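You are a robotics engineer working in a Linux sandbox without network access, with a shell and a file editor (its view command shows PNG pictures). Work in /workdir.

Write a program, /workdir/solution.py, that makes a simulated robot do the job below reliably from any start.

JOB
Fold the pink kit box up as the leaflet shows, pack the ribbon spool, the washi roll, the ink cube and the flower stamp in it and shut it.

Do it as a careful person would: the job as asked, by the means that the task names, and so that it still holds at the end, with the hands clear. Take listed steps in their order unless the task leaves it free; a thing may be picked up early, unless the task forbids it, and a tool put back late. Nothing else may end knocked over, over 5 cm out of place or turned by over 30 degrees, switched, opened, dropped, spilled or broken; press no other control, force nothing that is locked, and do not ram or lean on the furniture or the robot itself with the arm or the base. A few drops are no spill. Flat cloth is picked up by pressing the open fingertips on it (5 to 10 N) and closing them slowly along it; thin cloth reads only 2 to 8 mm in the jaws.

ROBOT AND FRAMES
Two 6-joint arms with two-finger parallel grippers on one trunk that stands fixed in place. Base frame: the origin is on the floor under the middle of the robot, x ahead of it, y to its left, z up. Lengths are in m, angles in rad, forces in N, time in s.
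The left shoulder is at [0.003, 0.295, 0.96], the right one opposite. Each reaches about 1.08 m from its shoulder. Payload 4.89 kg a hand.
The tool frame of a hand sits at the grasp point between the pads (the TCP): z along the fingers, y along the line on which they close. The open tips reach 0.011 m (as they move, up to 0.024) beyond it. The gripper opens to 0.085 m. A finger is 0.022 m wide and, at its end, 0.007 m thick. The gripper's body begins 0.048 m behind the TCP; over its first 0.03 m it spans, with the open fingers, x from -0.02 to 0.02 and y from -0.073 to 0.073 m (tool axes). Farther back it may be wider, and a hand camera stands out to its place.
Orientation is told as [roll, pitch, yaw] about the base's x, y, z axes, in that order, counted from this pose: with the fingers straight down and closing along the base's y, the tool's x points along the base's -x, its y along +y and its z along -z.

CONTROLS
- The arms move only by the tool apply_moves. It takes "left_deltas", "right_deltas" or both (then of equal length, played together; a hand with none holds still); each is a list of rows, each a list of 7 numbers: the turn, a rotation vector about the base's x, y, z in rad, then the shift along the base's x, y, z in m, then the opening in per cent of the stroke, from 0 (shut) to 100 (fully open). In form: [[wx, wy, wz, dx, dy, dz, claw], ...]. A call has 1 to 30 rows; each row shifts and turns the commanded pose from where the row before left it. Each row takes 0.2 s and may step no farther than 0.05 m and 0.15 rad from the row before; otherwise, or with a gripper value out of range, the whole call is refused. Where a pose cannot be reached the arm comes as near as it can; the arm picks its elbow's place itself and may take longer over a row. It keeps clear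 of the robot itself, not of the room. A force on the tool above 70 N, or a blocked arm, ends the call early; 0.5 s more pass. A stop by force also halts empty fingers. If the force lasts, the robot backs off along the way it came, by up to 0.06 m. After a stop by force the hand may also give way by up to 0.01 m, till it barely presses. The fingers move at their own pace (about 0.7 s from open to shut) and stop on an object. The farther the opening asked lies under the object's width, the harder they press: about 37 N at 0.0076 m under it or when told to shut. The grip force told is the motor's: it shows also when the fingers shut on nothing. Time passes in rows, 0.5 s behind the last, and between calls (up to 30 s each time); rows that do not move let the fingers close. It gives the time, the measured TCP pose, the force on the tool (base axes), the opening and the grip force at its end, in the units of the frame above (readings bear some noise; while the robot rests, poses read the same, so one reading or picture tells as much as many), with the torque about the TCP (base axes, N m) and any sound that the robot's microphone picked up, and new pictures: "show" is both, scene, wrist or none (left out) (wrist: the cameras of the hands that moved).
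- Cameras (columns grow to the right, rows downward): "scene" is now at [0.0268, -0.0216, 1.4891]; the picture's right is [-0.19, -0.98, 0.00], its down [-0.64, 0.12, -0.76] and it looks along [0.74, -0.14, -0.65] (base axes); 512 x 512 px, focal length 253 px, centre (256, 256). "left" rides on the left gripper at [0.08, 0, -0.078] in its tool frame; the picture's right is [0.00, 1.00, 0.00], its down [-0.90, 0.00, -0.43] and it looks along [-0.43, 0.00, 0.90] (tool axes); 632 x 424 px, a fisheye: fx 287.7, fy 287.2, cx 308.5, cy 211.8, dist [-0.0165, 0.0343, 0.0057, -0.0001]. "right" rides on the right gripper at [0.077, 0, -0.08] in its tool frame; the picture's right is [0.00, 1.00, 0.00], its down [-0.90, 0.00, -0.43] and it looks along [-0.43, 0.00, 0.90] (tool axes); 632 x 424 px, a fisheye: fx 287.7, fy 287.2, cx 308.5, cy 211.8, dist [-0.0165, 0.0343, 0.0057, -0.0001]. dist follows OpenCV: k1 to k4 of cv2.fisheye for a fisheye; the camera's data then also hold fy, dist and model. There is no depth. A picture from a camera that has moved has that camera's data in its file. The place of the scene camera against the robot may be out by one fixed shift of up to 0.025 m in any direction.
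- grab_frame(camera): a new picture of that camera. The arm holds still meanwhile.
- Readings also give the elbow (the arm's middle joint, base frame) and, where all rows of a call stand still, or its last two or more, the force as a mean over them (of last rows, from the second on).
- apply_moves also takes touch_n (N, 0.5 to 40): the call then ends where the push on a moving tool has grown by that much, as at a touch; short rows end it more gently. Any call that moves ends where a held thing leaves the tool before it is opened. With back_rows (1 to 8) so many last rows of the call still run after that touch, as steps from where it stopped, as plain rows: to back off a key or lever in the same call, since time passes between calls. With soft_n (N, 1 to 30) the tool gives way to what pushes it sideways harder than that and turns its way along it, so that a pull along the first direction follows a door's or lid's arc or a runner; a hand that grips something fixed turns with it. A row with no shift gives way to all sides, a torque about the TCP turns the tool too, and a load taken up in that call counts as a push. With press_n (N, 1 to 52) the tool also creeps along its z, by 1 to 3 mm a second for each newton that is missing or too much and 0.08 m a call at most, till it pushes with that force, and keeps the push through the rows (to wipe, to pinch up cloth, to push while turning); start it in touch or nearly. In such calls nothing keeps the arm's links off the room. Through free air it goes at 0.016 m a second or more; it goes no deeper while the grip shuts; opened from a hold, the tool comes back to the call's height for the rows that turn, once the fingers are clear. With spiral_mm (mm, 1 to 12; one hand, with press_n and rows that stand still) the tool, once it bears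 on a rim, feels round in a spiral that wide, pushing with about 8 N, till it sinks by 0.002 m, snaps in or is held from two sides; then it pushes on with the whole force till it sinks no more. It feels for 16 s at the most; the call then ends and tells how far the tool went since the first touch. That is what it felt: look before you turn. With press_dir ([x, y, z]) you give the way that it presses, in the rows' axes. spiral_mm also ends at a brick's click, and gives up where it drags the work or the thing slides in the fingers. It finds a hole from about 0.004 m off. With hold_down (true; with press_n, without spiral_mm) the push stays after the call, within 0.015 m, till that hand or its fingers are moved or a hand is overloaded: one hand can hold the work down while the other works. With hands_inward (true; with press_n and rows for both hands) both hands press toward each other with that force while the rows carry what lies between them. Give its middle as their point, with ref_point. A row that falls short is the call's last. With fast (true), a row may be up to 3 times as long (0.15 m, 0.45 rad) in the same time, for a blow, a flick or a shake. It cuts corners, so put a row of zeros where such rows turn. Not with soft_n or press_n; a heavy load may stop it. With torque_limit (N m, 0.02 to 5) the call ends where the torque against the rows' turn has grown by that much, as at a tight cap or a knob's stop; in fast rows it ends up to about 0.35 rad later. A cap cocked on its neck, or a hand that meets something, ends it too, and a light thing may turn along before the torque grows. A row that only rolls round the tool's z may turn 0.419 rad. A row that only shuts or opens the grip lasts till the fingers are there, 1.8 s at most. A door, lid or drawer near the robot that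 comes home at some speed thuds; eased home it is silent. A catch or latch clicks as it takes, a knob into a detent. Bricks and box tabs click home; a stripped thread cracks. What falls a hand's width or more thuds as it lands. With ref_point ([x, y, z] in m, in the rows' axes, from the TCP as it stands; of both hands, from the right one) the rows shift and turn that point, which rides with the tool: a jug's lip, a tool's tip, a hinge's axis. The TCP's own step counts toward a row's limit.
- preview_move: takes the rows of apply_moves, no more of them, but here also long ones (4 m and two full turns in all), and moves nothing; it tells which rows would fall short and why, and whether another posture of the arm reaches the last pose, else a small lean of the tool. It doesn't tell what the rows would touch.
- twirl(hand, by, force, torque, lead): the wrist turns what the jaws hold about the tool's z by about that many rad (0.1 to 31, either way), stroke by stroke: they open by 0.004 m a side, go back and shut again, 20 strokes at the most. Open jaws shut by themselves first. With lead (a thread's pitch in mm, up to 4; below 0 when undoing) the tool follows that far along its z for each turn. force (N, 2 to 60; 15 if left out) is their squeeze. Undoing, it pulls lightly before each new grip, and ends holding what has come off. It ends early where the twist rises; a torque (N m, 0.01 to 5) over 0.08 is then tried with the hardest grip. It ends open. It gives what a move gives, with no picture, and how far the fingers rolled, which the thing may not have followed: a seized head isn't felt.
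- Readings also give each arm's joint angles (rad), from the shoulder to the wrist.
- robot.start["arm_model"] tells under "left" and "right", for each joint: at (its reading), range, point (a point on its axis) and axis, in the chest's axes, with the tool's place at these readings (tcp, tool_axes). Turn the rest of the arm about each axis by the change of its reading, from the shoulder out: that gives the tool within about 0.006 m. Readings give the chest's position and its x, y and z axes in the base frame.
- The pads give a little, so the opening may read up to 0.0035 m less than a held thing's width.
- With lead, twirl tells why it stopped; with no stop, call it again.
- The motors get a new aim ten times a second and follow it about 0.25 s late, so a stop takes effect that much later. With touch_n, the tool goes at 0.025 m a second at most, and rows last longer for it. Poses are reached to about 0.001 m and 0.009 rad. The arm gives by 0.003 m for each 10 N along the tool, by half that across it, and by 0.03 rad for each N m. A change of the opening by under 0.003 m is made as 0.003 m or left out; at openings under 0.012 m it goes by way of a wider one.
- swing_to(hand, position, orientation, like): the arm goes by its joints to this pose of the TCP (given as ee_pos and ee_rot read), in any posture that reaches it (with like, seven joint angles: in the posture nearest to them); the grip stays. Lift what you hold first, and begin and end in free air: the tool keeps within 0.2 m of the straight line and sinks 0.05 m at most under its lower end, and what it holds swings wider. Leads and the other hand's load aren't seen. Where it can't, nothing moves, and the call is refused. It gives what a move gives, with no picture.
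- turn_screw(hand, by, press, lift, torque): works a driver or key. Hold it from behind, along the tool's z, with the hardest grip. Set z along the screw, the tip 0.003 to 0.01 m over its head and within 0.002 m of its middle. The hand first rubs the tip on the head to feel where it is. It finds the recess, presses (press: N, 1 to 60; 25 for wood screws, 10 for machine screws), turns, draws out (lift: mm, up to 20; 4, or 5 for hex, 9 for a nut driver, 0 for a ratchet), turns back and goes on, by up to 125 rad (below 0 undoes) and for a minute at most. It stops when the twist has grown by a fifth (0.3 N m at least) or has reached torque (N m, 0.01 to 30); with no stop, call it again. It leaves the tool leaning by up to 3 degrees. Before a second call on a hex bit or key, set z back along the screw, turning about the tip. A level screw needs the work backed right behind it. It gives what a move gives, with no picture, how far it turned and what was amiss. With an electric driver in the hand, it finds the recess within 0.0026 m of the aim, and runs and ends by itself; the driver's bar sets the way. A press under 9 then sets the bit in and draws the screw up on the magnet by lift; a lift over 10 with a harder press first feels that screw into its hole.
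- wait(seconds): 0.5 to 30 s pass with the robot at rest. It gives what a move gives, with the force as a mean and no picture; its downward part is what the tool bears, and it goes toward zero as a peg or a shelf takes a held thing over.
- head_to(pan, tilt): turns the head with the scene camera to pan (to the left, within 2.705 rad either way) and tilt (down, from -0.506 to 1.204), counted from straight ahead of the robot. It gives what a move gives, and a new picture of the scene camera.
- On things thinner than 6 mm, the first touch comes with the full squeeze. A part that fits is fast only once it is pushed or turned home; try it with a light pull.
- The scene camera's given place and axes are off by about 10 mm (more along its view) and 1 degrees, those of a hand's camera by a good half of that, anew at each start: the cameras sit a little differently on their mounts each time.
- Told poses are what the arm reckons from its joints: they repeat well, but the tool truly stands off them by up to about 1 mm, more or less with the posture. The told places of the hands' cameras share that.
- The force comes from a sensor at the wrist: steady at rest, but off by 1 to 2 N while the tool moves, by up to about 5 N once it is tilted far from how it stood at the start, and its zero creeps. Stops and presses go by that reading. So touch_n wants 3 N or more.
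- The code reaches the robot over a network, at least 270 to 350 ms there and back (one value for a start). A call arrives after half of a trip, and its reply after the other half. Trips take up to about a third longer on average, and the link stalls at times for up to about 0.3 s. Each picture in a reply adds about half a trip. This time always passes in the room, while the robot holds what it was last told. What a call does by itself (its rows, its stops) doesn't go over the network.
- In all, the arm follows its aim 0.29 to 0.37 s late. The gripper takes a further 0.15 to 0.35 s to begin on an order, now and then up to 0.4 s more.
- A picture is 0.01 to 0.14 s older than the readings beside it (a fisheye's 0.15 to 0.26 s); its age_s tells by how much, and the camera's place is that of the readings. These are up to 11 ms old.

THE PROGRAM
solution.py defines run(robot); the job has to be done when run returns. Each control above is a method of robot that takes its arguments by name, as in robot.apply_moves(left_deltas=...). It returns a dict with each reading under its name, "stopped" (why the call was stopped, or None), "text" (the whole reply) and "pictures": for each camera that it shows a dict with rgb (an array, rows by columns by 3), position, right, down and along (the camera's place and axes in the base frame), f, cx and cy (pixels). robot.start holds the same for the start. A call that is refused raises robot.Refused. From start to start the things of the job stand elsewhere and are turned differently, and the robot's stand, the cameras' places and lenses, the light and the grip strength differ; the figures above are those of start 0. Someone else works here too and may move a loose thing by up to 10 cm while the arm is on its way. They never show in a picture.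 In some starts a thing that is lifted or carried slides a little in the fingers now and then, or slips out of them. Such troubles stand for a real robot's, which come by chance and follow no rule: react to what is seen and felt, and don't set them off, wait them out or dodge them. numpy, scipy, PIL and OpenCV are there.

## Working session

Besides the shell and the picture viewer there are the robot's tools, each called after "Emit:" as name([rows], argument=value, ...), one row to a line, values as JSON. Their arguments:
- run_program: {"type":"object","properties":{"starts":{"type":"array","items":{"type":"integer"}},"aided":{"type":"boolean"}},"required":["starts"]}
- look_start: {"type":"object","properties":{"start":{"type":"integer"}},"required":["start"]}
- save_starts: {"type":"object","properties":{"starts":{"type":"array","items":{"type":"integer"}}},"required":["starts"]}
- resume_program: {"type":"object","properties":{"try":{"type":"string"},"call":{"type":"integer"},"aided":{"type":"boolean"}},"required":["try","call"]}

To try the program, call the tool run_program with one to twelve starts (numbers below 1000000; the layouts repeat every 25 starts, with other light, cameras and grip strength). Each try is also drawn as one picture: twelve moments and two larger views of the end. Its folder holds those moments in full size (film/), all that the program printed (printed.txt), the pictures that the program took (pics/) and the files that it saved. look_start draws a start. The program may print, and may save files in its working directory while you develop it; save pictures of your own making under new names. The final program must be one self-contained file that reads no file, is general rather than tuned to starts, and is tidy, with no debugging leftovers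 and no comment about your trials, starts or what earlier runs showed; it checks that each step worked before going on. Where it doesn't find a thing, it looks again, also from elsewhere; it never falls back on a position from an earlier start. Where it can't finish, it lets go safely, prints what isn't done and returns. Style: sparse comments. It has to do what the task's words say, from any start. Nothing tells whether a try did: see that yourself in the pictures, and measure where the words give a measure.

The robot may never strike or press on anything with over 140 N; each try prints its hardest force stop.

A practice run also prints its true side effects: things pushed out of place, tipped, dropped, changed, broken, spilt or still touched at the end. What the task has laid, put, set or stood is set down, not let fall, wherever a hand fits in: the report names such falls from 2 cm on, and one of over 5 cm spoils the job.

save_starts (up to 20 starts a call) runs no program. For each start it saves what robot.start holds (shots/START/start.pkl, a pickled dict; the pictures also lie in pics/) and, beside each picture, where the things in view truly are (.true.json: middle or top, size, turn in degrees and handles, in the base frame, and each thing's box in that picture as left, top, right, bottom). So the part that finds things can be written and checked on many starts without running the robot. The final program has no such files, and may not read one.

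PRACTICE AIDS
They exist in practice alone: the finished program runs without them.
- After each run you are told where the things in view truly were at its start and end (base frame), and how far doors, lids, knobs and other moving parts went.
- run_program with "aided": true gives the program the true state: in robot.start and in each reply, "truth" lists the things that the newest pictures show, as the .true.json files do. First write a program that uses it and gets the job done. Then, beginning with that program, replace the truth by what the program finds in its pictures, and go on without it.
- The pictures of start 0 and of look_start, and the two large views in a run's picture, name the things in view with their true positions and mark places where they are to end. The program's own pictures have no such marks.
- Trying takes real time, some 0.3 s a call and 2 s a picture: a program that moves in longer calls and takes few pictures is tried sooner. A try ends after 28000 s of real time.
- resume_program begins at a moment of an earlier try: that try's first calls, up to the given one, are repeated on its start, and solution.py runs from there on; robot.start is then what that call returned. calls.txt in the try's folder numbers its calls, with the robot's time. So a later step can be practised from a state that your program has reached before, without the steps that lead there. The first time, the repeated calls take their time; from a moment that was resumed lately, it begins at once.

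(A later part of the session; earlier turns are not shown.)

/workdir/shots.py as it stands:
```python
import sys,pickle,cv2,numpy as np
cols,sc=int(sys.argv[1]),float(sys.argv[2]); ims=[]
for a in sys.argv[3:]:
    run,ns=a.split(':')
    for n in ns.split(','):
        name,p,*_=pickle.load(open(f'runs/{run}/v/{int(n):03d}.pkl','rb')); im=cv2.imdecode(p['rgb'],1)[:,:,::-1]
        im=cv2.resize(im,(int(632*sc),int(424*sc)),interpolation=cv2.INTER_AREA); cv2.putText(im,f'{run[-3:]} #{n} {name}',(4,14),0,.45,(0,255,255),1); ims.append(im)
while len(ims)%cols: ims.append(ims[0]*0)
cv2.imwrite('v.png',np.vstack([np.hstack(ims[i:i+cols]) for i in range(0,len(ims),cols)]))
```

```bash
cd /workdir; cat src/90_dev.py; cat src/40_job.py
```

```text
import os, re, builtins, traceback, pickle, time as _time
np.set_printoptions(suppress=True, linewidth=200)
_m = re.search(r'start(\d+)', os.getcwd()); START = int(_m.group(1)) if _m else -1
_log = open('log.txt', 'w')
def LOG(*a):
    builtins.print(*a, file=_log); _log.flush()
TRUTH = {}; NCALL = [0]; FIT = {}; NPIC = [0]
_SHORT = {'left side': 'Ls', 'right side': 'Rs', 'left front ear': 'Lfe', 'right front ear': 'Rfe', 'left back ear': 'Lbe', 'right back ear': 'Rbe', 'front wall': 'fr', 'wall top': 'top', 'inner wall': 'in', 'back wall': 'bk', 'lid': 'lid', 'lid flap': 'flap', 'left lid wing': 'Lw', 'right lid wing': 'Rw'}
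def _truth(r):
    t = r.get('truth') or []
    t = t['things'] if isinstance(t, dict) else t
    return {x['name']: x for x in t}
_call = Arms.call
def _logged(self, name, **k):
    r = _call(self, name, **k); NCALL[0] += 1
    self.fresh = _truth(r) if r.get('pictures') else {}
    TRUTH.update(self.fresh)
    if name == 'grab_frame':
        os.makedirs('v', exist_ok=True); p = dict(r['pictures'][k['camera']]); p['rgb'] = cv2.imencode('.png', np.asarray(p['rgb']))[1]
        pickle.dump((k['camera'], p, self.fresh, JOB[0].box and JOB[0].box.__dict__, JOB[0].mounts, JOB[0].outcomes), open('v/%03d.pkl' % NCALL[0], 'wb'))
    if r.get('stopped') and 'as much as was asked' not in r['stopped']: LOG('   #%d STOP' % NCALL[0], r['stopped'][:120])
    for l in r.get('text', '').split('\n'):
        if re.search('sound|heard|click|thud|short|clear of', l): LOG('   #%d TXT' % NCALL[0], l[:150])
    return r
Arms.call = _logged
AIDED = [False]; PICS = True
def _angles(fr): return ' '.join('%s=%.0f' % (_SHORT.get(k[13:], k[13:]), v['now']) for k, v in sorted(fr.items()) if k.startswith('pink kit') and abs(v.get('now', 0)) > 0.5)
def REP(job, hand, tag, pic=False):
    a = job.arms; b = job.box; m = a.measured(hand); d = ''
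    if pic and PICS and AIDED[0]:
        a.call('grab_frame', camera=hand); fr = a.fresh; B = fr.get('pink kit box'); d = _angles(fr)
        if B: d += ' box %s %.0f t%s' % (b.local(B['centre']).round(0), np.degrees(wrap(rad(B['yaw']) - b.yaw)), B.get('tilt'))
    LOG('  #%d t%.0f %s %s tcp%s e%s F%s w%.1f/%.0f |' % (NCALL[0], a.state['time'], hand[0], tag, b.local(m[0]).round(), ((m[0] - a.aim[hand][0]) @ b.axes / MM).round(1), (a.force(hand) @ b.axes).round(1), a.opening(hand), a.state[hand + '_finger_force']), d)
def _name(k): return k if isinstance(k, str) else 'LR'[k[1] > 0] + ''.join(w[0] for w in k[0].split())
def SEEN(job, tag, box, *more):
    fr = getattr(job.arms, 'fresh', {}); B = fr.get('pink kit box') or (TRUTH.get('pink kit box') if 'survey' in tag else None); d = ''
    if B: d = 'err%s %.1f z%.1f' % ((on_panel('base', box.folds, [0, 0, HALF]) - box.local(B['centre']))[:2].round(1), np.degrees(wrap(box.yaw - rad(B['yaw']))), (box.place[2] - 0.74) / MM)
    LOG('  #%d %s' % (NCALL[0], tag), box.place[:2].round(3), round(np.degrees(wrap(box.yaw)), 1), d, *more, 'n%d' % FIT.get('n', 0),
        *([] if 'confirm' in tag else ['fit', ' '.join('%s=%.0f' % (_name(k), v) for k, v in box.folds.items() if v), '| true', B and B.get('tilt'), _angles(fr)]))
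def ITEM(job, item, score):
    t = getattr(job.arms, 'fresh', {}).get(item.good.name); d = ''
    if t: d = 'err%s %.0f tilt%s' % (((item.top - t['centre'])[:2] / MM).round(1), (np.degrees(item.yaw) - t['yaw'] + 45) % 90 - 45, t.get('tilt'))
    LOG('   #%d item' % NCALL[0], item.good.name[:5], round(float(score), 2), job.box.local(item.top).round(), d)
def CHECKPOINT(job):
    st = dict(box=job.box.__dict__, mounts=job.mounts, tints=job.tints, table=job.table.__dict__, holder=job.holder, hold=job.hold and tuple(job.hold), aim=job.arms.aim, wary=job.wary,
              items=[(i.top, i.yaw) for i in job.items], seen=[i.seen for i in job.items], left=[[(s.label, list(s.result)) for s in g] for g in job.stages], truth=TRUTH)
    pickle.dump(st, open('ck_%03d.pkl' % NCALL[0], 'wb')); LOG('CK', NCALL[0])
def RESTORE(job, path):
    st = pickle.load(open(path, 'rb')); NCALL[0] = int(path[-7:-4]); TRUTH.update(st['truth'])
    job.box = Box([0, 0, 0], 0); job.box.__dict__.update(st['box']); job.mounts.update(st['mounts']); job.tints.update(st.get('tints', {}))
    job.table = Table.__new__(Table); job.table.__dict__.update(st['table'])
    job.holder, job.hold, job.wary = st['holder'], st['hold'] and Hold(*st['hold']), st['wary']; job.arms.aim = st['aim']
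    job.items = [Item(g, *i) for g, i in zip(GOODS, st['items'])]
    left = [x for g in st['left'] for x in g]
    if '/031_' in path: left += [(s.label, list(s.result)) for g in job.stages for s in g if isinstance(s, Rock)]
    job.stages = [g for g in ([s for s in g if (s.label, list(s.result)) in left] for g in job.stages) if g]
    for i, s in zip(job.items, st.get('seen', [])): i.seen = s
def END(job):
    job.arms.call('grab_frame', camera='scene')
    LOG('END t%.0f calls %d cpu %.0f left %d |' % (job.arms.state['time'], NCALL[0], _time.process_time(), sum(map(len, job.stages))), _angles(TRUTH))
JOB = [None]; _init = Job.__init__
def _init2(job, robot): JOB[0] = job; _init(job, robot)
Job.__init__ = _init2
_run = run; RESUME = {}
def run(robot):
    TRUTH.update(_truth(robot.start)); AIDED[0] = bool(TRUTH)
    if START in RESUME: Job.survey = lambda job: RESTORE(job, '/workdir/runs/%s_start%d/ck_%03d.pkl' % (RESUME[START][0], START, RESUME[START][1]))
    try: _run(robot)
    except Exception: LOG(traceback.format_exc())


# ---------------------------------------------------------------- the job

LEVEL = 0.74  # first guess of the table's height
CAMERA, SIGHT = np.array([0.08, 0.0, -0.08]), unit([-0.2, 0.0, 0.98])
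Plan = collections.namedtuple("Plan", "room hand work hold")


class Job:
    def __init__(self, robot):
        self.arms = Arms(robot)
        self.mounts = {name: np.zeros(6) for name in MOUNT_PLAY}
        self.tints = dict.fromkeys(MOUNT_PLAY, 1.0)
        self.stages = job_stages()
        self.box = self.table = self.holder = self.hold = None
        self.items, self.wary, self.outcomes = [], True, [{}]
        self.tries, self.barred = collections.Counter(), set()

    # -- getting about

    def clearance(self):
        card = np.unique(np.vstack([self.box.folded(folds).balls() for folds in self.outcomes]).round(4), axis=0)

        def room(balls):
            if self.table is None:
                return gap(balls, card)
            return min(gap(balls, card), self.table.room(balls))

        return room

    def cross(self, hand, goal, margin):
        """Takes a hand through free air to the goal; tells whether there was a way."""
        way = self.arms.route(hand, goal, self.clearance(), self.box.place[2], margin)
        if way:
            stopped = self.arms.move(hand, way)
            self.arms.aim[hand] = self.arms.measured(hand)[:2] + (goal[2],)
            if stopped:
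                raise Setback(stopped)
        return bool(way)

    def parking(self, hand):
        """A pose well to the side of the box."""
        for angle in rad(range(15, 50, 5)):
            way = turn(Z, angle * np.sign(shoulder(hand)[1])) @ -towards_arm(hand, self.box.place)
            point = (shoulder(hand) + 0.46 * way) * [1, 1, 0] + self.box.place * Z
            if np.linalg.norm(point - self.box.place) > 0.3:
                break
        _, axes, width = self.arms.aim[hand]
        poses = [(point + 0.23 * Z, attitude(yaw_and_lean(axes)[0] + a), width) for a in (0, 0.6, -0.6)]
        return max(poses, key=lambda pose: min(ease(hand, pose), 0.02))

    def parked(self, hand):
        return body_balls(hand, *self.parking(hand))

    def park(self, hand):
        goal = self.parking(hand)
        return np.linalg.norm(goal[0] - self.arms.aim[hand][0]) < 0.03 or self.cross(hand, goal, 0.0)

    def clear_for(self, hand):
        """Parks the other hand, if need be after this one."""
        if not (self.park(OTHER[hand]) or self.park(hand) and self.park(OTHER[hand])):
            raise Blocked(f"the {OTHER[hand]} hand cannot get out of the way")

    def travel(self, hand, goal):
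        """Like cross, but parks the hands that stand in the way."""
        if self.cross(hand, goal, 0.0 if self.holder else 0.025):
            return
        for idle in (OTHER[hand], hand, OTHER[hand]):
            if idle != self.holder and self.park(idle) and self.cross(hand, goal, 0.0):
                return
        raise Blocked(f"no free way for the {hand} hand")

    def go(self, hand, poses, **options):
        """Runs a hand through poses of the box's frame; tells whether it ended at a touch."""
        stopped = self.arms.move(hand, [self.box.put(pose) for pose in poses], **options)
        if stopped and "touch_n" not in options:
            raise Setback(stopped)
        return bool(stopped)

    def back_off(self):
        """Sets down and lets go whatever the hands have, and draws them back from the table."""
        arms = self.arms
        for hand in sorted(HANDS, key=lambda hand: hand == self.holder):
            if len(arms.load[hand]) and arms.holds(hand):
                arms.move(hand, [shifted(arms.aim[hand], (self.box.place - arms.aim[hand][0]) * Z)], pace=5, touch_n=3)
            arms.load[hand] = NOTHING
            pose = shifted(arms.aim[hand], 0.0, min(arms.aim[hand][2] + 12, 85.0))
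            if hand == self.holder:
                self.release()
            elif self.box and pose[0][2] < self.box.place[2] + 0.13:
                raised = shifted(pose, 0.05 * Z)
                exits = [backed(pose, 0.06), raised, shifted(raised, 0.02 * towards_arm(hand, pose[0]))]
                arms.move(hand, [pose] * 3 + [max(exits, key=lambda exit: min(ease(hand, exit), 0.0))], pace=15)

    # -- looking

    def picture(self, camera):
        picture = self.arms.call("grab_frame", camera=camera)["pictures"][camera]
        return View(camera, picture, self.mounts, self.tints[camera])

    def vantage(self, hand, target, distance, yaw=None, lean=0.0):
        """The cost and pose of a view of the target from above, as near to this yaw and lean as can be."""
        yaw = yaw_and_lean(self.arms.aim[hand][1])[0] if yaw is None else yaw
        clearance, other = self.clearance(), OTHER[hand]
        other = self.arms.balls(other) if self.holder else self.parked(other)
        choices = itertools.product(rad(range(-180, 180, 20)), np.arange(0, 0.8, 0.15), (0.0, -0.8, 0.8))
        choices = sorted((0.3 * abs(a) + abs(b - lean) + 0.2 * abs(c), a, b, c) for a, b, c in choices)
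        for cost, spin, size, aside in choices:
            axes = attitude(yaw + spin, size * (turn(Z, aside) @ towards_arm(hand, target))[:2])
            pose = target - axes @ (CAMERA + distance * SIGHT), axes, 0.0
            if ease(hand, pose) > 0.01:
                balls = body_balls(hand, *pose)
                if clearance(balls) > 0.015 and gap(balls, other) > 0.02:
                    return cost, pose
        return np.inf, None

    def look(self, target, hand=None, distance=0.28, yaw=None, lean=0.0):
        """A picture of the target from a free hand, the given one unless the other has a much better view."""
        views = [(*self.vantage(free, target, distance, yaw, lean), free) for free in HANDS if free != self.holder]
        cost, pose, hand = min(views, key=lambda view: view[0] - 0.7 * (view[2] == hand))
        if pose is None and self.holder:
            self.release()
            return self.look(target, hand, distance, yaw, lean)
        if pose is None:
            raise Blocked("no hand can bring its camera there")
        self.travel(hand, pose)
        return self.picture(hand)

    def find_blank(self):
        for pan in (None, 0.0, 0.6, -0.6):
            if pan is not None:
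                for hand in HANDS:
                    self.park(hand)
                self.arms.call("head_to", pan=pan, tilt=0.75)
            view = self.picture("scene")
            ahead = 0.8 * unit(view.axes[:, 2] * [1, 1, 0]) + LEVEL * Z
            score, self.box = search_box(view, Box(ahead, 0), rad(range(0, 360, 6)), 0.55, 0.008)
            if score > 0.05:
                return
        raise Setback("the pink blank is not in sight")

    def feel_level(self, hand):
        spot = self.box.place + 0.05 * towards_arm(hand, self.box.place)
        pose = tip_pose(spot / MM + CARD * Z, yaw_and_lean(self.arms.aim[hand][1])[0])
        self.travel(hand, shifted(pose, 0.02 * Z))
        self.arms.move(hand, [shifted(pose, 0.008 * Z)], pace=3, touch_n=3) or self.arms.move(
            hand, [shifted(pose, -0.015 * Z)], pace=0.8, touch_n=3)
        self.box.place[2] += (self.arms.measured(hand)[0] - pose[0])[2]
        self.arms.move(hand, [shifted(pose, 0.05 * Z)])

    def survey(self):
        """Finds the blank, calibrates the cameras on it, maps the table and finds the goods."""
        self.find_blank()
        hands = sorted(HANDS, key=lambda hand: -np.linalg.norm(self.box.place - shoulder(hand)))
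        middle, views = self.box.world(50 * Y), []
        aside = 0.11 * np.cross(Z, unit(middle * [1, 1, 0]))
        for hand in hands:
            self.park(OTHER[hand])
            ahead = -towards_arm(hand, middle)
            bearing = math.atan2(ahead[1], ahead[0])
            for spin, step, lean in ((-90, 1, 0.0), (0, -1, 0.45), (90, -1, 0.0), (170, 1, 0.3)):
                _, pose = self.vantage(hand, middle + step * aside, 0.32, bearing + rad(spin), lean)
                if pose:
                    self.travel(hand, pose)
                    views.append(self.picture(hand))
        if {view.name for view in views} != set(HANDS):
            raise Failed("the blank lies out of reach")
        _, box = search_box(views[0], self.box, self.box.yaw + rad(np.arange(-9, 10, 1.5)), 0.06, 0.004)
        self.box, _ = fit_box(views, box, (14, 8, 4), level=0.02, calibrate=True)
        SEEN(self, 'survey0', self.box, [round(discord(view, self.box), 2) for view in views])
        if max(discord(view, self.box) for view in views) > 0.25:
            raise Setback("the pictures of the blank do not agree")
        self.feel_level(hands[1])
        self.park(hands[1])
        views.append(self.picture("scene"))
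        for name in self.tints:
            self.tints[name] *= np.median([card_tint(view, self.box) for view in views if view.name == name])
        views = [View(view.name, view.picture, self.mounts, self.tints[view.name]) for view in views]
        self.box, _ = fit_box(views, self.box, (8, 4, 3), calibrate=True)
        self.table = Table(views, self.box)
        SEEN(self, 'survey', self.box, round(self.table.front, 3), round(self.table.back, 3), round(self.table.end, 3), np.round(list(self.tints.values()), 2))
        self.items = []
        for good in GOODS:
            near = self.box.place + (TRAY_FLOOR + good.height * MM) * Z
            sightings = [spot_good(view, good, near, 0.6, self.table.spans) for view in views]
            self.items.append(Item(good, max(sightings, key=lambda sighting: sighting[0])[1]))
< truncated lines 259-311 >
...])[0] < 0)
            item.top, span = np.r_[top[:2], self.box.place[2] + floor + item.good.height * MM], 0.02
        if not item.good.round:
            item.top, item.yaw = square_up(view, item.good, item.top)
        ITEM(self, item, score)
        item.seen = True
        return True

    def find(self, item):
        """Looks for an item where it was last seen, from two sides, then all along the table."""
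        middle = self.box.place + (self.table.back / 2 - self.table.depth(self.box.place)) * self.table.inward
        places = [item.top] * 2 + [middle + self.table.along * step for step in (0, -0.2, -0.4, 0.2, 0.4)]
        for place, lean in zip(places, itertools.cycle((0.0, 0.45))):
            item.top = np.r_[place[:2], item.top[2]]
            if self.table.spans(item.top[None])[0]:
                view = self.look(item.top, distance=0.26, lean=lean)
                if self.sight(view, item, 0.25):
                    if np.linalg.norm((item.top - place)[:2]) > 0.06:
                        view = self.look(item.top, view.name, 0.26)
                    for other in self.items:
                        if np.linalg.norm(other.top - item.top) < 0.15:
                            self.sight(view, other, 0.06)
                    return
        raise Failed(f"the {item.good.name} is not to be found")

    def bare_spots(self):
        """Free spots of the table round the box, the nearest first."""
        spots = np.array([self.box.place + radius * heading(bearing)
                          for radius in (0.17, 0.21, 0.25, 0.3) for bearing in rad(range(0, 360, 20))])
        card = self.box.world(self.box.points() * [1, 1, 0])
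        bare = (self.table.distance(spots) > 0.05) & (self.table.depth(spots) > 0.06)
        return spots[bare & (cdist(spots, card).min(1) > 0.07)]

    # -- planning

    def ways(self, step, box, margin):
        """The step's works that a hand reaches with the box at this place."""
        for work, hand in itertools.product(step.works, HANDS):
            if (hand, work.data) not in self.barred and self.table.depth(box.world(work.footing)) > 0.008 + margin:
                path = [box.put(pose) for pose in work.path]
                room = path_ease(hand, path, margin)
                if room > 0:
                    yield room, hand, work, path

    def choose(self, step, box, margin=0.003, quick=False):
        """The best pairing of a work with a hold for the other hand; any that will do if `quick`."""
        @functools.cache
        def stand(hand, index):
            hold = step.holds[index]
            path = [box.put(pose) for pose in hold.path]
            room = path_ease(hand, path, margin) if self.table.depth(box.world(hold.footing)) > 0.015 + margin else -1.0
            balls = body_balls(hand, *path[0]) if room > 0 else None
            return min(room, hold.room, self.table.room(balls) - margin) if room > 0 else room, balls

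        best = Plan(-1.0, None, None, None)
        ways = sorted(self.ways(step, box, margin), key=lambda way: way[2].cost - way[0])
        for room, hand, work, path in ways[:6] if quick else ways:
            swept = np.vstack([body_balls(hand, *pose) for pose in path])
            room = min(room, self.table.room(swept) - margin)
            if room > 0 and not step.holds and gap(swept, self.parked(OTHER[hand])) > 0.012 + margin:
                return Plan(room, hand, work, None)
            for index, hold in enumerate(step.holds if room > 0 else []):
                kept = self.holder == OTHER[hand] and hold.key == self.hold.key
                cost = work.cost + (0.0 if kept else 0.005)
                if min(room, hold.room) - cost > best.room and (OTHER[hand], hold.key[0]) not in self.barred:
                    own, balls = stand(OTHER[hand], index)
                    if own > 0 and min(room, own) - cost > best.room:
                        least = min(room, own, gap(balls, swept) - 0.006)
                        if least > 0 and least - cost > best.room:
                            best = Plan(least - cost, hand, work, hold)
                            if quick:
                                return best
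        return best if best.hand else None

    def foresee(self, possible):
        """How many of the coming steps pass the test, before a stage is held up."""
        count = 0
        for stage in self.stages:
            passed = sum(bool(possible(step)) for step in stage)
            count += passed
            if passed < len(stage):
                break
        return count

    def haul_grips(self):
        for side, yaw, slant in itertools.product((-1, 1), rad([90, 270]), (0.0, -0.3, 0.3, -0.55, 0.55, -0.85)):
            fold = self.box.folds.get(("side", side), 0)
            if fold > 60:
                pose = tip_pose((81.6 * side, -20 * slant, 24), yaw, (0, slant))
                pose = hinged(pose, ("side", side), {**self.box.folds, ("side", side): fold - 90 - 2 * (fold < 85)})
                rest = self.box.folded({("side", side): 0}).moved(MIDDLE, 0)
                if gap(tool_balls(*pose[:2], 26), rest.balls()) > 0.003:
                    yield pose

    def way_out(self, footprint):
        """The places through which the box is first drawn straight away from whatever may lie on it."""
        def room(box):
            return self.table.distance(box.world(footprint)).min() if self.table.depth(box.place) > 0.05 else -1.0

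        ways = [[self.box.moved(self.box.place + far * out, self.box.yaw) for far in np.linspace(0, 0.045, 7)]
                for out in map(heading, rad(range(0, 360, 10)))]
        way = max(ways, key=lambda way: room(way[-1]))
        return way if room(self.box) < 0.015 and room(way[-1]) > 0.03 else [self.box]

    def haul_way(self, way_out, goal, grips, footprint):
        """A hand, its grip on a standing side and the places through which it can slide the box to the goal."""
        *before, start = way_out
        table, spin = self.table, wrap(goal.yaw - start.yaw)
        shares = np.linspace(0, 1, int(np.linalg.norm(goal.place - start.place) / 0.012 + abs(spin) / 0.06) + 8)
        need = min(0.025 if before else 0.012, table.distance(start.world(footprint)).min() - 0.003)
        for bow, sway, lead in itertools.product((0.0, 0.04, 0.08), (0.0, 0.06, -0.06), (0.0, 0.3, -0.3)):
            places = []
            for share in shares:
                swell = np.sin(np.pi * share)
                place = start.place + (share + lead * swell) * (goal.place - start.place)
                place += swell * (sway * table.along - bow * table.inward)
                places.append(Box(place, start.yaw + (share - lead * swell) * spin))
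            if any(table.depth(at.place) < 0.05 or table.distance(at.world(footprint)).min() < need for at in places):
                continue
            places, options = before + places, []
            for hand, grip in itertools.product(HANDS, grips):
                room = path_ease(hand, [box.put(grip) for box in places], 0.003)
                options.append((room - 0.005 * np.linalg.norm(yaw_and_lean(grip[1])[1]), hand, grip))
            for room, hand, grip in sorted(options, key=lambda option: -option[0]):
                if room > -0.5 and min(table.room(body_balls(hand, *box.put(grip))) for box in places) > 0.005:
                    return hand, grip, places

    def better_place(self):
        """The haul to a place where as many of the coming steps as possible can be done."""
        table, footprint, grips = self.table, self.box.points()[::2] * [1, 1, 0], list(self.haul_grips())
        edge = self.box.place - table.depth(self.box.place) * table.inward
        square = math.atan2(table.inward[1], table.inward[0])
        goals, way_out = [], self.way_out(footprint)
        corner, away = footprint[table.distance(self.box.world(footprint)).argmin()], way_out[-1].place - self.box.place
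        depths, spins = (0.095, 0.115, 0.135, 0.155, 0.18, 0.21), rad([0, -12, 12, -25, 25, -40, 40])
        for depth, step, spin, half in itertools.product(depths, np.arange(-0.3, 0.31, 0.03), spins, (0, np.pi)):
            goal = self.box.moved(edge + depth * table.inward + step * table.along, square + spin + half)
            if goal.apart(self.box) > 10 and table.distance(goal.world(footprint)).min() > 0.015:
                hope = self.foresee(lambda step: next(self.ways(step, goal, 0.01), None))
                cost = max(np.linalg.norm(goal.place - shoulder(hand)) for hand in HANDS)
                cost += 0.1 * (abs(spin) + abs(step)) + 0.04 * abs(wrap(goal.yaw - self.box.yaw))
                cost -= 5 * away @ unit(goal.world(corner) - self.box.world(corner))
                goals.append((hope, cost, goal))
        best, most, trials = None, 0, 0
        for hope, _, goal in sorted(goals, key=lambda entry: (-entry[0], entry[1])):
            if hope <= most or trials > 80:
                break
            way = self.haul_way(way_out, goal, grips, footprint)
            trials += bool(way)
            count = way and self.foresee(lambda step: self.choose(step, goal, 0.008, quick=True))
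            if way and count > most:
                best, most = way, count
        LOG('haul', len(way_out), round(table.distance(self.box.world(footprint)).min(), 3), round(table.distance(way_out[-1].world(footprint)).min(), 3), len(goals), 'goals', trials, 'trials', most, 'of', sum(map(len, self.stages)), best and (best[0], best[2][-1].place.round(3), round(np.degrees(wrap(best[2][-1].yaw))), round(np.degrees(best[2][-1].yaw - self.box.yaw))))
        return best

    # -- working

    def reposition(self):
        """Slides the box by a standing side to where the hands can get at it."""
        self.release()
        self.barred.clear()
        way = self.better_place()
        if way is None:
            raise Failed("the hands cannot get at the box")
        hand, grip, places = way
        self.clear_for(hand)
        self.travel(hand, self.box.put(backed(grip, 0.05, 26.0)))
        self.confirm(hand, 7.0)
        self.go(hand, [shifted(grip, 0.0, 26.0)] + [grip] * 6, pace=20)
        REP(self, hand, 'pinched', True)
        slide = [box.put(shifted(grip, 0.003 * Z)) for box in places]
        self.arms.move(hand, slide + [places[-1].put(grip)], pace=15, carrying=True)
        REP(self, hand, 'hauled', True)
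        pose = shifted(self.arms.aim[hand], 0.0, 26.0)
        reached = places[np.argmin([np.linalg.norm(at[0] - pose[0]) + 0.1 * angle_between(at, pose) for at in slide])]
        self.box = self.box.moved(reached.place, reached.yaw)
        self.arms.move(hand, [pose] * 4 + [backed(pose, 0.055)], pace=20)
        self.inspect(40 * Y, hand)

    def press_way(self, hand):
        """Down and a little towards the arm, whose give would otherwise drive the tips outward."""
        return unit(0.2 * towards_arm(hand, self.arms.aim[hand][0]) - Z)

    def take_hold(self, hand, hold):
        if self.holder == hand and hold.key == self.hold.key:
            return
        self.release()
        pose, hover = hold.path[:2]
        self.travel(hand, self.box.put(hover))
        self.confirm(hand)
        if hold.key[0] == FENCE:
            self.go(hand, [pose], pace=10)
        else:
            self.go(hand, [shifted(pose, 0.004 * Z)], pace=25)
            self.arms.move(hand, [self.arms.aim[hand]] * 8,
                           press_n=28, hold_down=True, press_dir=self.press_way(hand).tolist())
        self.holder, self.hold = hand, hold
        REP(self, hand, 'hold')
        if hold.key[0] != FENCE and self.arms.force(hand)[2] < 15:
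            raise Setback("the card is not held down")
        self.confirm(hand)

    def release(self):
        hand, self.holder = self.holder, None
        if hand and self.hold.key[0] == FENCE:
            self.arms.move(hand, [backed(self.arms.aim[hand], 0.04)], pace=10)
        elif hand:
            self.arms.move(hand, [shifted(self.arms.aim[hand], -0.028 * self.press_way(hand))], pace=14)
            self.arms.aim[hand] = self.arms.measured(hand)[:2] + (0.0,)

    def attempt(self, step, plan):
        """Works one step and looks at what came of it."""
        LOG('== t%.0f' % self.arms.state['time'], step.label, plan.hand, round(plan.room, 4), plan.hold and (plan.hold.key[0], np.round(plan.hold.key[1], 2)))
        before, begun, alarmed = self.box, False, False
        try:
            if plan.hold:
                self.take_hold(OTHER[plan.hand], plan.hold)
            else:
                self.release()
            begun = True
            step.perform(self, plan.hand, plan.work.data)
        except Setback as setback:
            LOG('SETBACK', setback)
            alarmed = isinstance(setback, Moved)
            if isinstance(setback, Blocked):
                self.barred.add((plan.hand, plan.work.data) if begun else (OTHER[plan.hand], plan.hold.key[0]))
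                self.tries[step] -= 1
            self.back_off()
        self.outcomes = [step.result] + step.mishaps if begun else [{}]
        view = self.inspect(step.focus, plan.hand)
        self.wary = not alarmed or self.box.apart(before) > 2.5
        return begun and step.is_done(self, view)

    def work(self):
        while self.stages:
            CHECKPOINT(self)
            earlier = self.stages[0][0].follows
            if earlier.is_undone(self):
                self.stages.insert(0, [earlier])
            plans = ((step, self.choose(step, self.box)) for step in self.stages[0])
            step, plan = next((pair for pair in plans if pair[1]), (None, None))
            self.tries[step] += 1
            if self.tries[step] > (step.attempts if step else 8):
                raise Failed("it went wrong time and again")
            try:
                if step is None:
                    self.reposition()
                elif self.attempt(step, plan):
                    self.barred.clear()
                    self.stages[0].remove(step)
                    self.stages = [stage for stage in self.stages if stage]
            except Setback as reason:
                LOG('SETBACK outer', reason)
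                self.back_off()
                self.wary = False
                self.inspect(40 * Y)


def run(robot):
    job = Job(robot)
    try:
        for remaining in (2, 1, 0):
            try:
                job.survey()
                break
            except Setback as reason:
                LOG('SETBACK survey', reason)
                if not remaining:
                    raise
                job.back_off()
        job.work()
    except (Failed, Setback, robot.Refused) as reason:
        LOG(traceback.format_exc())
        print(f"Stopped: {reason}. Not done: " + "; ".join(step.label for stage in job.stages for step in stage) + ".")
    with contextlib.suppress(Setback, robot.Refused):
        job.back_off()
        for hand in HANDS:
            job.park(hand)
    END(job)
```

```bash
cd /workdir; cat runs/038_start516/log.txt; grep -n -A22 "roll the front" runs/037_start516/log.txt | head -70; cat src/20_card.py
```

```text
CK 143
== t412 roll the front wall over and lock its tabs right 0.0079 ((0, 45, 2.8), array([ 1.05,  0.42, -0.7 ]))
  #147 t424 r swept tcp[  1. -42.  83.] e[ 1.  -1.1  1.2] F[-0.5 -3.7  3.6] w0.0/18 | fr=93 in=10 Lbe=88 Lfe=112 Ls=81 Rbe=86 Rfe=114 Rs=82 top=61 box [ 2. -0.  2.] -0 t0
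  #152 t432 r open tcp[  1. -63.  81.] e[0.8 0.6 1.6] F[ 0.7 -0.6  3.8] w46.7/0 | fr=92 in=9 Lbe=88 Lfe=107 Ls=82 Rbe=86 Rfe=106 Rs=82 top=61 box [ 2. -0.  2.] -0 t0
  #154 t434 r -41 50 46 tcp[  1. -63.  76.] e[1.  1.  3.7] F[-1.   0.7  8. ] w47.6/2 | fr=91 in=11 Lbe=88 Lfe=107 Ls=85 Rbe=86 Rfe=107 Rs=85 top=72 box [ 2. -0.  2.] -0 t0
  #156 t436 r -41 43 46 tcp[  1. -63.  67.] e[1.  1.  1.9] F[-1.4  0.   5.8] w47.3/1 | fr=91 in=10 Lbe=88 Lfe=92 Ls=91 Rbe=86 Rfe=100 Rs=91 top=92 box [ 2. -0.  2.] -0 t0
  #158 t439 r -41 36 46 tcp[  1. -61.  63.] e[0.8 3.  5.5] F[-1.6  4.2 11.7] w49.3/4 | fr=90 in=14 Lbe=88 Lfe=90 Ls=90 Rbe=86 Rfe=99 Rs=92 top=93 box [ 2. -0.  2.] -0 t0
  #160 t441 r -41 36 39 tcp[  1. -58.  64.] e[0.8 2.4 5. ] F[ 0.6  3.2 10. ] w41.5/3 | fr=90 in=17 Lbe=88 Lfe=90 Ls=90 Rbe=86 Rfe=97 Rs=92 top=94 box [ 2. -0.  2.] -0 t0
  #162 t443 r -41 36 32 tcp[  1. -55.  64.] e[0.9 1.6 4.6] F[-0.1  2.1  8.7] w34.5/2 | fr=90 in=18 Lbe=88 Lfe=90 Ls=90 Rbe=86 Rfe=96 Rs=92 top=95 box [ 2. -0.  2.] -0 t0
  #164 t446 r -41 30 32 tcp[  1. -55.  57.] e[1.  2.  3.8] F[0.9 3.1 7.8] w35.1/2 | fr=90 in=31 Lbe=88 Lfe=90 Ls=90 Rbe=86 Rfe=92 Rs=92 top=98 box [ 2. -0.  2.] -0 t0
  #166 t449 r -41 25 32 tcp[  1. -55.  52.] e[1.1 1.9 3.8] F[1.2 3.6 8. ] w36.0/3 | fr=90 in=43 Lbe=88 Lfe=90 Ls=90 Rbe=86 Rfe=91 Rs=92 top=98 box [ 2. -0.  2.] -0 t0
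  #168 t452 r -40 18 32 tcp[  1. -54.  45.] e[1.1 2.  3.3] F[-1.6  3.1  7.3] w36.8/5 | fr=90 in=59 Lbe=88 Lfe=90 Ls=90 Rbe=86 Rfe=90 Rs=92 top=98 box [ 2. -0.  2.] -0 t0
  #170 t455 r -38 10 32 tcp[  1. -53.  41.] e[1.2 1.  7.5] F[-2.9  0.  15.4] w40.3/14 | fr=89 in=60 Lbe=88 Lfe=90 Ls=90 Rbe=86 Rfe=90 Rs=92 top=98 box [ 2. -0.  2.] -0 t0
79:== t412 roll the front wall over and lock its tabs right 0.0079 ((0, 45, 2.8), array([ 1.05,  0.42, -0.7 ]))
80-  #150 t431 r open tcp[  0. -64.  82.] e[0.3 0.4 1.7] F[ 0.7 -0.3  4.5] w46.7/0 | 
81-  #151 t433 r astride tcp[  1. -61.  64.] e[0.6 2.6 5.7] F[ 1.2  3.7 11.3] w48.7/4 | 
82-  #153 t438 r jam tcp[  1. -53.  40.] e[0. 0. 0.] F[-1.6 -0.6  4.2] w37.1/13 | 
83-SETBACK the inner wall does not go down
84-  #158 locate right [ 0.742 -0.137] -11.8  doubt 0.9 discord 0.02 [519 428 443 480  20   8 238] n206 fit Ls=82 Rs=83 Lfe=86 Rfe=86 Lbe=86 Rbe=86 front=52 top=57 inner=50 | true None 
85-CK 158
86:== t451 roll the front wall over and lock its tabs right 0.0045 ((0, 45, 2.8), array([2.62, 0.42, 3.14]))
87-  #161 confirm left [ 0.745 -0.135] -12.5  doubt 0.8 apart 5.2 discord 0.25 n112
88-SETBACK the box has been moved
89-  #165 locate right [ 0.741 -0.137] -11.7  doubt 0.9 discord 0.02 [2] n204 fit Ls=82 Rs=83 Lfe=86 Rfe=86 Lbe=86 Rbe=87 front=52 top=57 inner=50 | true None 
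90-CK 165
91:== t470 roll the front wall over and lock its tabs right 0.0045 ((0, 45, 2.8), array([2.62, 0.42, 3.14]))
92-  #169 t482 l hold tcp[-1. 45. 29.] e[0. 0. 0.] F[-0.4 -1.  28.5] w0.0/15 | 
93-  #176 t499 r open tcp[  0. -65.  80.] e[ 0.2 -0.7 -0.2] F[-0.7  0.9  2. ] w46.4/1 | 
94-  #177 t502 r astride tcp[  1. -63.  69.] e[0. 0. 0.] F[-2.2  0.1  3.9] w46.7/0 | 
95-  #177 t502 r jam tcp[  1. -63.  69.] e[0. 0. 0.] F[-2.2  0.1  3.9] w46.7/0 | 
96-SETBACK the inner wall does not go down
97-  #181 locate right [ 0.742 -0.136] -11.6  doubt 1.2 discord 0.03 [525 423 440 477  17   6 236] n124 fit Ls=82 Rs=83 Lfe=86 Rfe=86 Lbe=86 Rbe=87 front=53 top=56 inner=49 | true None 
98-CK 181
99:== t510 roll the front wall over and lock its tabs right 0.0045 ((0, 45, 2.8), array([2.62, 0.42, 3.14]))
100-  #184 confirm left [ 0.745 -0.134] -12.5  doubt 1.2 apart 5.0 discord 0.28 n87
101-  #186 t522 l hold tcp[-2. 46. 29.] e[0. 0. 0.] F[-0.5 -1.2 28.8] w0.0/15 | 
102-  #187 confirm left [ 0.746 -0.135] -12.2  doubt 1.0 apart 4.9 discord 0.01 n92
103-  #194 t540 r open tcp[  1. -64.  80.] e[ 0.5  0.4 -0.2] F[-1.1  0.3  2.4] w46.4/0 | 
104-  #195 t542 r astride tcp[  1. -63.  70.] e[0. 0. 0.] F[-2.   0.5  3.5] w46.7/1 | 
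105-  #195 t542 r jam tcp[  1. -63.  70.] e[0. 0. 0.] F[-2.   0.5  3.5] w46.7/1 | 
106-SETBACK the inner wall does not go down
107-  #199 locate right [ 0.742 -0.136] -11.6  doubt 1.2 discord 0.03 [531 424 433 474  10   1 226] n123 fit Ls=82 Rs=83 Lfe=86 Rfe=86 Lbe=86 Rbe=86 front=53 top=57 inner=50 | true None 
108-CK 199
109:== t551 roll the front wall over and lock its tabs right 0.0045 ((0, 45, 2.8), array([2.62, 0.42, 3.14]))
110-  #202 confirm left [ 0.745 -0.135] -12.1  doubt 1.6 apart 4.3 discord 0.23 n82
111-  #204 t562 l hold tcp[-2. 45. 29.] e[0. 0. 0.] F[-1.  -1.8 29.3] w0.0/15 | 
112-  #205 confirm left [ 0.745 -0.135] -12.2  doubt 0.9 apart 4.7 discord 0.01 n93
113-  #212 t580 r open tcp[  0. -65.  81.] e[ 0.2 -0.6  0.8] F[-0.4  0.4  1. ] w46.4/1 | 
114-  #213 t582 r astride tcp[  1. -64.  70.] e[0. 0. 0.] F[-0.3  0.6  3.8] w46.4/1 | 
115-  #213 t582 r jam tcp[  1. -64.  70.] e[0. 0. 0.] F[-0.3  0.6  3.8] w46.4/1 | 
116-SETBACK the inner wall does not go down
117-  #217 locate right [ 0.741 -0.136] -11.7  doubt 1.2 discord 0.04 [531 426 439 477  16   6 233] n126 fit Ls=82 Rs=83 Lfe=86 Rfe=86 Lbe=86 Rbe=86 front=53 top=56 inner=50 | true None 
118-CK 217
119-Traceback (most recent call last):
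120-  File "solution.py", line 1780, in run
121-    job.work()
122-    ~~~~~~~~^^
123-  File "solution.py", line 1753, in work
124-    raise Failed("it went wrong time and again")
125-<run_path>.Failed: it went wrong time and again
126-
127-END t601 calls 221 cpu 37 left 8 | 

# ---------------------------------------------------------------- the kit box (mm; x to a side, y to the lid)

CARD = 2.8
HALF = CARD / 2
WALL = 48.2


def both(half):
    return half + [(-x, y) for x, y in reversed(half)]


def flipped(side, outline):
    return [(side * x, y) for x, y in outline]


# name: (parent, a point of its crease, the way it lies out from the crease, flat outline)
# Base and back wall both count from the table, on which their common crease lies.
PANELS = {
    "base": (None, (0, 66.6), -Y, both([(81.6, -66.6), (81.6, 66.6)])),
    "front": ("base", (0, -66.6), -Y, both([(83, -114.9), (83, -66.6)])),
    "top": ("front", (0, -114.9), -Y, both([(78, -121.6), (78, -114.9)])),
    "inner": ("top", (0, -121.6), -Y, both([(77, -169), (77, -121.6)])),
    "back": (None, (0, 66.6), Y, both([(82.5, 66.6), (82.5, 114.7)])),
    "lid": ("back", (0, 114.7), Y, both([(77, 114.7), (77, 237.6)])),
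    "flap": ("lid", (0, 237.6), Y, both([(73, 237.6), (61, 277.5)])),
}
for _s in (-1, 1):
    PANELS["side", _s] = ("base", (81.6 * _s, 0), X * _s,
                          flipped(_s, [(81.6, -63.4), (129.8, -63.4), (129.8, 63.4), (81.6, 63.4)]))
    PANELS["front ear", _s] = (("side", _s), (0, -63.4), -Y,
                               flipped(_s, [(84, -63.4), (84, -124.5), (116, -124.5), (128, -111), (128, -63.4)]))
    PANELS["back ear", _s] = (("side", _s), (0, 63.4), Y,
                              flipped(_s, [(84, 63.4), (84, 118), (116, 118), (128, 105), (128, 63.4)]))
    PANELS["tab", _s] = ("inner", (0, -169), -Y, flipped(_s, [(27, -169), (28, -172), (61, -172), (62, -169)]))
    PANELS["wing", _s] = ("lid", (77 * _s, 0), X * _s,
                          flipped(_s, [(77, 120), (95, 128), (110, 148), (117, 167), (117, 217), (77, 230)]))


def panel_frames(folds):
    """Rotation and shift that take each panel from the flat blank to its folded place."""
    frames = {}
    for name, (parent, (x, y), out, _) in PANELS.items():
        crease = np.array([x, y, HALF])
        fold = turn(np.cross(out, Z), rad(folds.get(name, 0.0)))
        rotation, shift = frames[parent] if parent else (np.eye(3), np.zeros(3))
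        frames[name] = rotation @ fold, rotation @ (crease - fold @ crease) + shift
    return frames


def panel_grid(outline, pitch=9.0):
    corners = np.array(outline, np.float32)
    low, high = corners.min(0), corners.max(0)
    xs, ys = (np.linspace(a, b, int((b - a) / pitch) + 2) for a, b in zip(low, high))
    return np.array([(x, y, HALF) for x in xs for y in ys
                     if cv2.pointPolygonTest(corners, (float(x), float(y)), True) > -2])


GRIDS = {name: panel_grid(panel[3]) for name, panel in PANELS.items()}


def panel_sides(outline):
    """The outline's sides: first corner, last corner and outward normal of each."""
    first = np.array(outline, float)
    last = np.roll(first, -1, axis=0)
    normals = (last - first)[:, ::-1] * [1, -1] / np.linalg.norm(last - first, axis=1)[:, None]
    return first, last, normals * np.sign(np.sum(normals * (first - first.mean(0)), axis=1))[:, None]


def panel_rim(outline, pitch=5.0):
    return np.array([(*(a + (b - a) * s / length), *normal) for a, b, normal in zip(*panel_sides(outline))
                     for length in [np.linalg.norm(b - a)] for s in np.arange(3, length - 2.5, pitch)])


SIDES = {name: panel_sides(panel[3]) for name, panel in PANELS.items()}
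RIMS = {name: panel_rim(panel[3]) for name, panel in PANELS.items()}


class Box:
    """Where the box stands and how far (degrees) each crease is believed to be folded."""

    def __init__(self, place, yaw, folds=()):
        self.place, self.yaw, self.folds = np.array(place, float), float(yaw), dict(folds)
        self.axes = turn(Z, self.yaw)

    def folded(self, changes):
        return Box(self.place, self.yaw, {**self.folds, **changes})

    def moved(self, place, yaw):
        return Box(place, yaw, self.folds)

    def way(self, step):
        return np.asarray(step, float) @ self.axes.T * MM

    def world(self, points):
        return self.way(points) + self.place

    def local(self, points):
        return (np.asarray(points) - self.place) @ self.axes / MM

    def apart(self, other):
        """By how much (mm) the two places differ at the base's corners."""
        corners = [(x, y, 0) for x, y in PANELS["base"][3]]
        return np.linalg.norm((self.world(corners) - other.world(corners))[:, :2], axis=1).max() / MM

    def put(self, pose):
        """Takes a tool pose from the box's frame to the base frame."""
        return self.place + self.axes @ pose[0], self.axes @ pose[1], pose[2]

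    def points(self):
        frames = panel_frames(self.folds)
        return np.vstack([GRIDS[name] @ rotation.T + shift for name, (rotation, shift) in frames.items()])

    def balls(self):
        """The panels that stand off the table, as small balls."""
        points = self.points()
        points = np.vstack([points[points[:, 2] > 6], [0, 0, -1000]])
        return np.c_[self.world(points), np.full(len(points), 2 * MM)]

    def hides(self, eye, rays, margin=0.0):
        """Which rays from the eye meet the card."""
        met = np.zeros(len(rays), bool)
        for name, (rotation, shift) in panel_frames(self.folds).items():
            start, ways = (self.local(eye) - shift) @ rotation, rays @ self.axes @ rotation
            for level in (0.0, CARD):
                far = (level - start[2]) / np.where(abs(ways[:, 2]) < 1e-9, 1e-9, ways[:, 2])
                first, _, normals = SIDES[name]
                out = (start[:2] + far[:, None] * ways[:, :2]) @ normals.T - np.sum(first * normals, axis=1)
                met |= (far > 0) & (out.max(1) < margin)
        return met
```

```bash
cd /workdir; sed -n 190,262p src/40_job.py; cat src/30_motion.py; ls runs/038_start516 runs/038_start516/pics runs/038_start516/v
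```

```text
        """Reads the box's place and the last step's outcome from a picture, if that is clear enough."""
        box, choices = self.box, self.outcomes + ([UPRIGHT] if self.box.folds.get("base") else [])
        for search in (False, True):
            if search:
                yaws = self.box.yaw + rad(range(-60, 61, 3))
                found = [search_box(view, self.box.folded(choice), yaws, 0.15) for choice in choices]
                box = max(found, key=lambda match: match[0])[1]
            for _ in range(2):
                likely = likeliest_folds(view, self.box.moved(box.place, box.yaw), choices)
                believed = self.box.folded(likely[0])
                box, doubt = fit_box([view], believed.moved(box.place, box.yaw))
            SEEN(self, 'locate %s' % view.name, box, 'doubt %.1f discord %.2f' % (doubt, discord(view, box)), FIT['faults'])
            if doubt < 2.2 * leeway and discord(view, box) < 0.15 * leeway:
                if leeway < 1.5 and len(likely) > 1 and likely[:2] == choices[:2]:
                    break
                self.box, self.outcomes = believed.moved(box.place, box.yaw), [{}]
                return True
        return False

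    def inspect(self, focus, hand=None):
        """Looks at the box, from elsewhere again if need be; gives the picture."""
        yaws = None, self.box.yaw, self.box.yaw + np.pi / 2, None
        for distance, yaw, leeway in zip((0.28, 0.33, 0.33, 0.4), yaws, (1.0, 1.1, 1.3, 1.7)):
            with contextlib.suppress(Blocked):
                view = self.look(self.box.world(focus), hand, distance, yaw)
                if self.locate(view, leeway):
                    return view
                self.release()
                self.park(OTHER[view.name])
            self.release()
            hand = None
        raise Failed("the box cannot be made out in the pictures")

    def confirm(self, hand, play=4.0):
        """Makes sure by a picture from close by that the box has stayed where it was."""
        if self.wary:
            view = self.picture(hand)
            box, doubt = fit_box([view], self.box, shift=0.005)
            SEEN(self, 'confirm %s' % hand, box, 'doubt %.1f apart %.1f discord %.2f' % (doubt, box.apart(self.box), discord(view, box)))
            if box.apart(self.box) > play + doubt or discord(view, box) > 0.35:
                raise Moved("the box has been moved")

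    def sight(self, view, item, span):
        """Updates the item's place from a picture, if it shows the item within `span` of it."""
        for _ in range(2):
            score, top = spot_good(view, item.good, item.top, span, self.table.spans)
            if score < item.good.least:
                LOG('   not seen', item.good.name, round(score, 2))
                return False
            inside = np.all(abs(self.box.local(top)[:2]) < [82, 67])
            floor = CARD * MM if inside else TRAY_FLOOR * (self.table.distance(top[None])[0] < 0)
            item.top, span = np.r_[top[:2], self.box.place[2] + floor + item.good.height * MM], 0.02
        if not item.good.round:
            item.top, item.yaw = square_up(view, item.good, item.top)
        ITEM(self, item, score)
        item.seen = True
        return True

    def find(self, item):
        """Looks for an item where it was last seen, from two sides, then all along the table."""
        middle = self.box.place + (self.table.back / 2 - self.table.depth(self.box.place)) * self.table.inward
        places = [item.top] * 2 + [middle + self.table.along * step for step in (0, -0.2, -0.4, 0.2, 0.4)]
        for place, lean in zip(places, itertools.cycle((0.0, 0.45))):
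            item.top = np.r_[place[:2], item.top[2]]
            if self.table.spans(item.top[None])[0]:
                view = self.look(item.top, distance=0.26, lean=lean)
                if self.sight(view, item, 0.25):
                    if np.linalg.norm((item.top - place)[:2]) > 0.06:
                        view = self.look(item.top, view.name, 0.26)
                    for other in self.items:
                        if np.linalg.norm(other.top - item.top) < 0.15:
                            self.sight(view, other, 0.06)
                    return

# ---------------------------------------------------------------- moving the hands

NOTHING = np.zeros((0, 4))


class Failed(Exception):
    """The job cannot go on."""


class Setback(Exception):
    """A step has to be broken off and begun again."""


class Blocked(Setback):
    """There is no free way to where a hand is wanted."""


class Moved(Setback):
    """The box does not seem to stand where it was last seen."""


def between(a, b, share):
    spin = Rotation.from_matrix(b[1] @ a[1].T).as_rotvec()
    return a[0] + share * (b[0] - a[0]), turn(spin, share) @ a[1], b[2]


def angle_between(a, b):
    return math.acos(min(max((np.sum(a[1] * b[1]) - 1) / 2, -1), 1))


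def shifted(pose, step, width=None):
    return pose[0] + step, pose[1], pose[2] if width is None else width


def backed(pose, distance, width=None):
    return shifted(pose, -distance * pose[1][:, 2], width)


def shoulder(hand):
    return SHOULDER * [1, 1 if hand == "left" else -1, 1]


def towards_arm(hand, point):
    return unit((shoulder(hand) - point) * [1, 1, 0])


def ease(hand, pose):
    """Room left to the arm's limits, scaled like a clearance in m; negative when out of reach."""
    posture = arm_posture(hand, pose[0], pose[1])
    if posture is None:
        return -1.0
    joints, spare, _ = posture
    return min(1.5 * (spare - 0.003), 0.15 * min((joints - JOINT_LOW).min(), (JOINT_HIGH - joints).min()) - 0.006)


def path_ease(hand, poses, least=0.0):
    """The least ease along the poses; -1 if it falls below `least` or the wrist would have to unwind."""
    worst = 0.02
    for pose in poses:
        worst = min(worst, ease(hand, pose))
        if worst < least:
            return -1.0
    rolls = [arm_posture(hand, *pose[:2])[0][5] for pose in poses]
    return worst if np.all(np.abs(np.diff(rolls)) < np.pi) else -1.0


class Arms:
    def __init__(self, robot):
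        self.robot = robot
        self.state = dict(robot.start)
        self.aim = {hand: self.measured(hand) for hand in HANDS}
        self.load = {hand: NOTHING for hand in HANDS}
        self.clicks = 0

    def call(self, name, **arguments):
        reply = getattr(self.robot, name)(**arguments)
        self.state.update(reply)
        self.clicks += "".join(re.findall("heard:.*", reply["text"])).count("click")
        return reply

    def measured(self, hand):
        axes = Rotation.from_euler("xyz", self.state[hand + "_ee_rot"]).as_matrix() @ DOWN
        return np.array(self.state[hand + "_ee_pos"]), axes, min(self.opening(hand), 85.0)

    def opening(self, hand):
        return self.state[hand + "_gripper_width"] / MM

    def force(self, hand):
        return np.array(self.state[hand + "_wrist_force"])

    def holds(self, hand):
        return self.state[hand + "_finger_force"] > 8 and self.opening(hand) > self.aim[hand][2] + 0.5

    def balls(self, hand):
        return body_balls(hand, *self.aim[hand], np.inf)

    def steps(self, hand, way, pace):
        """Cuts a list of poses into steps of at most `pace` mm."""
        poses = []
        for a, b in zip([self.aim[hand]] + list(way), way):
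            count = int(np.ceil(max(np.linalg.norm(b[0] - a[0]) / MM / pace, angle_between(a, b) / 0.13, 1e-3)))
            poses += [between(a, b, (i + 1) / count) for i in range(count)]
        return poses

    def rows(self, hand, poses):
        return [[*Rotation.from_matrix(b[1] @ a[1].T).as_rotvec().tolist(), *(b[0] - a[0]).tolist(),
                 float(np.clip(b[2] / 0.85, 0, 100))] for a, b in zip([self.aim[hand]] + poses, poses)]

    def move(self, hand, way, pace=45.0, show="none", carrying=False, **options):
        """Runs one hand through the poses; gives the reason if it was stopped on the way."""
        poses = self.steps(hand, way, pace)
        while poses:
            batch, poses = poses[:30], poses[30:]
            stopped = self.call("apply_moves", **{hand + "_deltas": self.rows(hand, batch)},
                                show="none" if poses else show, **options)["stopped"]
            self.aim[hand] = batch[-1]
            if stopped or "press_n" in options:
                self.aim[hand] = self.measured(hand)[:2] + (batch[-1][2],)
            if stopped and "left the tool" in stopped and not (carrying or len(self.load[hand])):
                row = int(re.search(r"row (\d+)", stopped).group(1))
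                poses = self.steps(hand, batch[min(row, len(batch) - 1):] + poses, pace)
            elif stopped:
                return stopped

    def move_both(self, goals):
        stopped = self.call("apply_moves", show="none",
                            **{hand + "_deltas": self.rows(hand, [goal]) for hand, goal in goals.items()})["stopped"]
        for hand, goal in goals.items():
            self.aim[hand] = self.measured(hand)[:2] + (goal[2],) if stopped else goal
        return stopped

    def route(self, hand, goal, clearance, floor, margin):
        """A way through free air: out of the present pose, across, and into the goal."""
        start, other = self.aim[hand], self.balls(OTHER[hand])
        if gap(body_balls(hand, *goal), other) < margin:
            return None
        (yaw0, lean0), (yaw1, lean1) = yaw_and_lean(start[1]), yaw_and_lean(goal[1])
        roll = arm_posture(hand, *goal[:2])[0][5] - arm_posture(hand, *start[:2], np.inf)[0][5]
        roll *= 1 if hand == "left" else -1
        spin = roll + wrap(yaw1 - yaw0 - roll)

        def room(pose):
            balls = np.vstack([body_balls(hand, *pose, np.inf), carried(self.load[hand], *pose[:2])])
            return min(gap(balls, other) - margin, clearance(balls))

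        tight = [(pose, min(room(pose), 0.012) - 0.003) for pose in (start, goal)]

        def slack(pose):
            if ease(hand, pose) < -0.002:
                return -1.0
            return room(pose) - min(0.012, *(near + 0.15 * np.linalg.norm(pose[0] - end[0]) for end, near in tight))

        inward, aside = towards_arm(hand, (start[0] + goal[0]) / 2), Y * np.sign(shoulder(hand)[1])
        bows = (0 * inward, 0.08 * inward, 0.18 * inward, 0.1 * aside)
        exits = zip(*[(Z, -axes[:, 2], Z + 0.35 * towards_arm(hand, point)) for point, axes, _ in (start, goal)])
        best, best_slack = None, -0.01
        for bow, height, ups in itertools.product(bows, (0.06, 0.085, 0.12, 0.18, 0.25), exits):
            ends = [point + up * max(floor + height - point[2], 0) / max(up[2], 0.5)
                    for point, up in zip((start[0], goal[0]), ups)]
            count = int(max(np.linalg.norm(ends[1] - ends[0]) + 2 * np.linalg.norm(bow), 0.01) / 0.04 + 1)
            count = max(count, int(np.hypot(spin, np.linalg.norm(lean1 - lean0)) / 0.125) + 1)
            way = [(ends[0] + s * (ends[1] - ends[0]) + bow * np.sin(np.pi * s),
                    attitude(yaw0 + s * spin, lean0 + s * (lean1 - lean0)), goal[2] if s else start[2])
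                   for s in np.linspace(0, 1, count + 1)] + [goal]
            probes = [between(start, way[0], s) for s in (0.25, 0.5, 0.75)] + way[:-1]
            probes += [between(way[-2], goal, s) for s in (0.25, 0.5, 0.75)]
            least = 1.0
            for pose in probes:
                least = min(least, slack(pose))
                if least <= best_slack:
                    break
            if least >= 0:
                return way
            if least > best_slack:
                best, best_slack = way, least
        return best
runs/038_start516:
calls.txt
ck_143.pkl
film
film.png
log.txt
pics
printed.txt
solution.py
v

runs/038_start516/pics:
181_right.json
181_right.png
186_right.json
186_right.png
191_right.json
191_right.png
193_right.json
193_right.png
195_right.json
195_right.png
197_right.json
197_right.png
200_right.json
200_right.png
202_right.json
202_right.png
204_right.json
204_right.png
206_right.json
206_right.png
208_right.json
208_right.png
210_right.json
210_right.png

runs/038_start516/v:
147.pkl
152.pkl
154.pkl
156.pkl
158.pkl
160.pkl
162.pkl
164.pkl
166.pkl
168.pkl
170.pkl
```

```bash
cd /workdir; python3 shots.py 3 0.75 038_start516:147,152,156,158,164,170
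```

```text
(no output)
```

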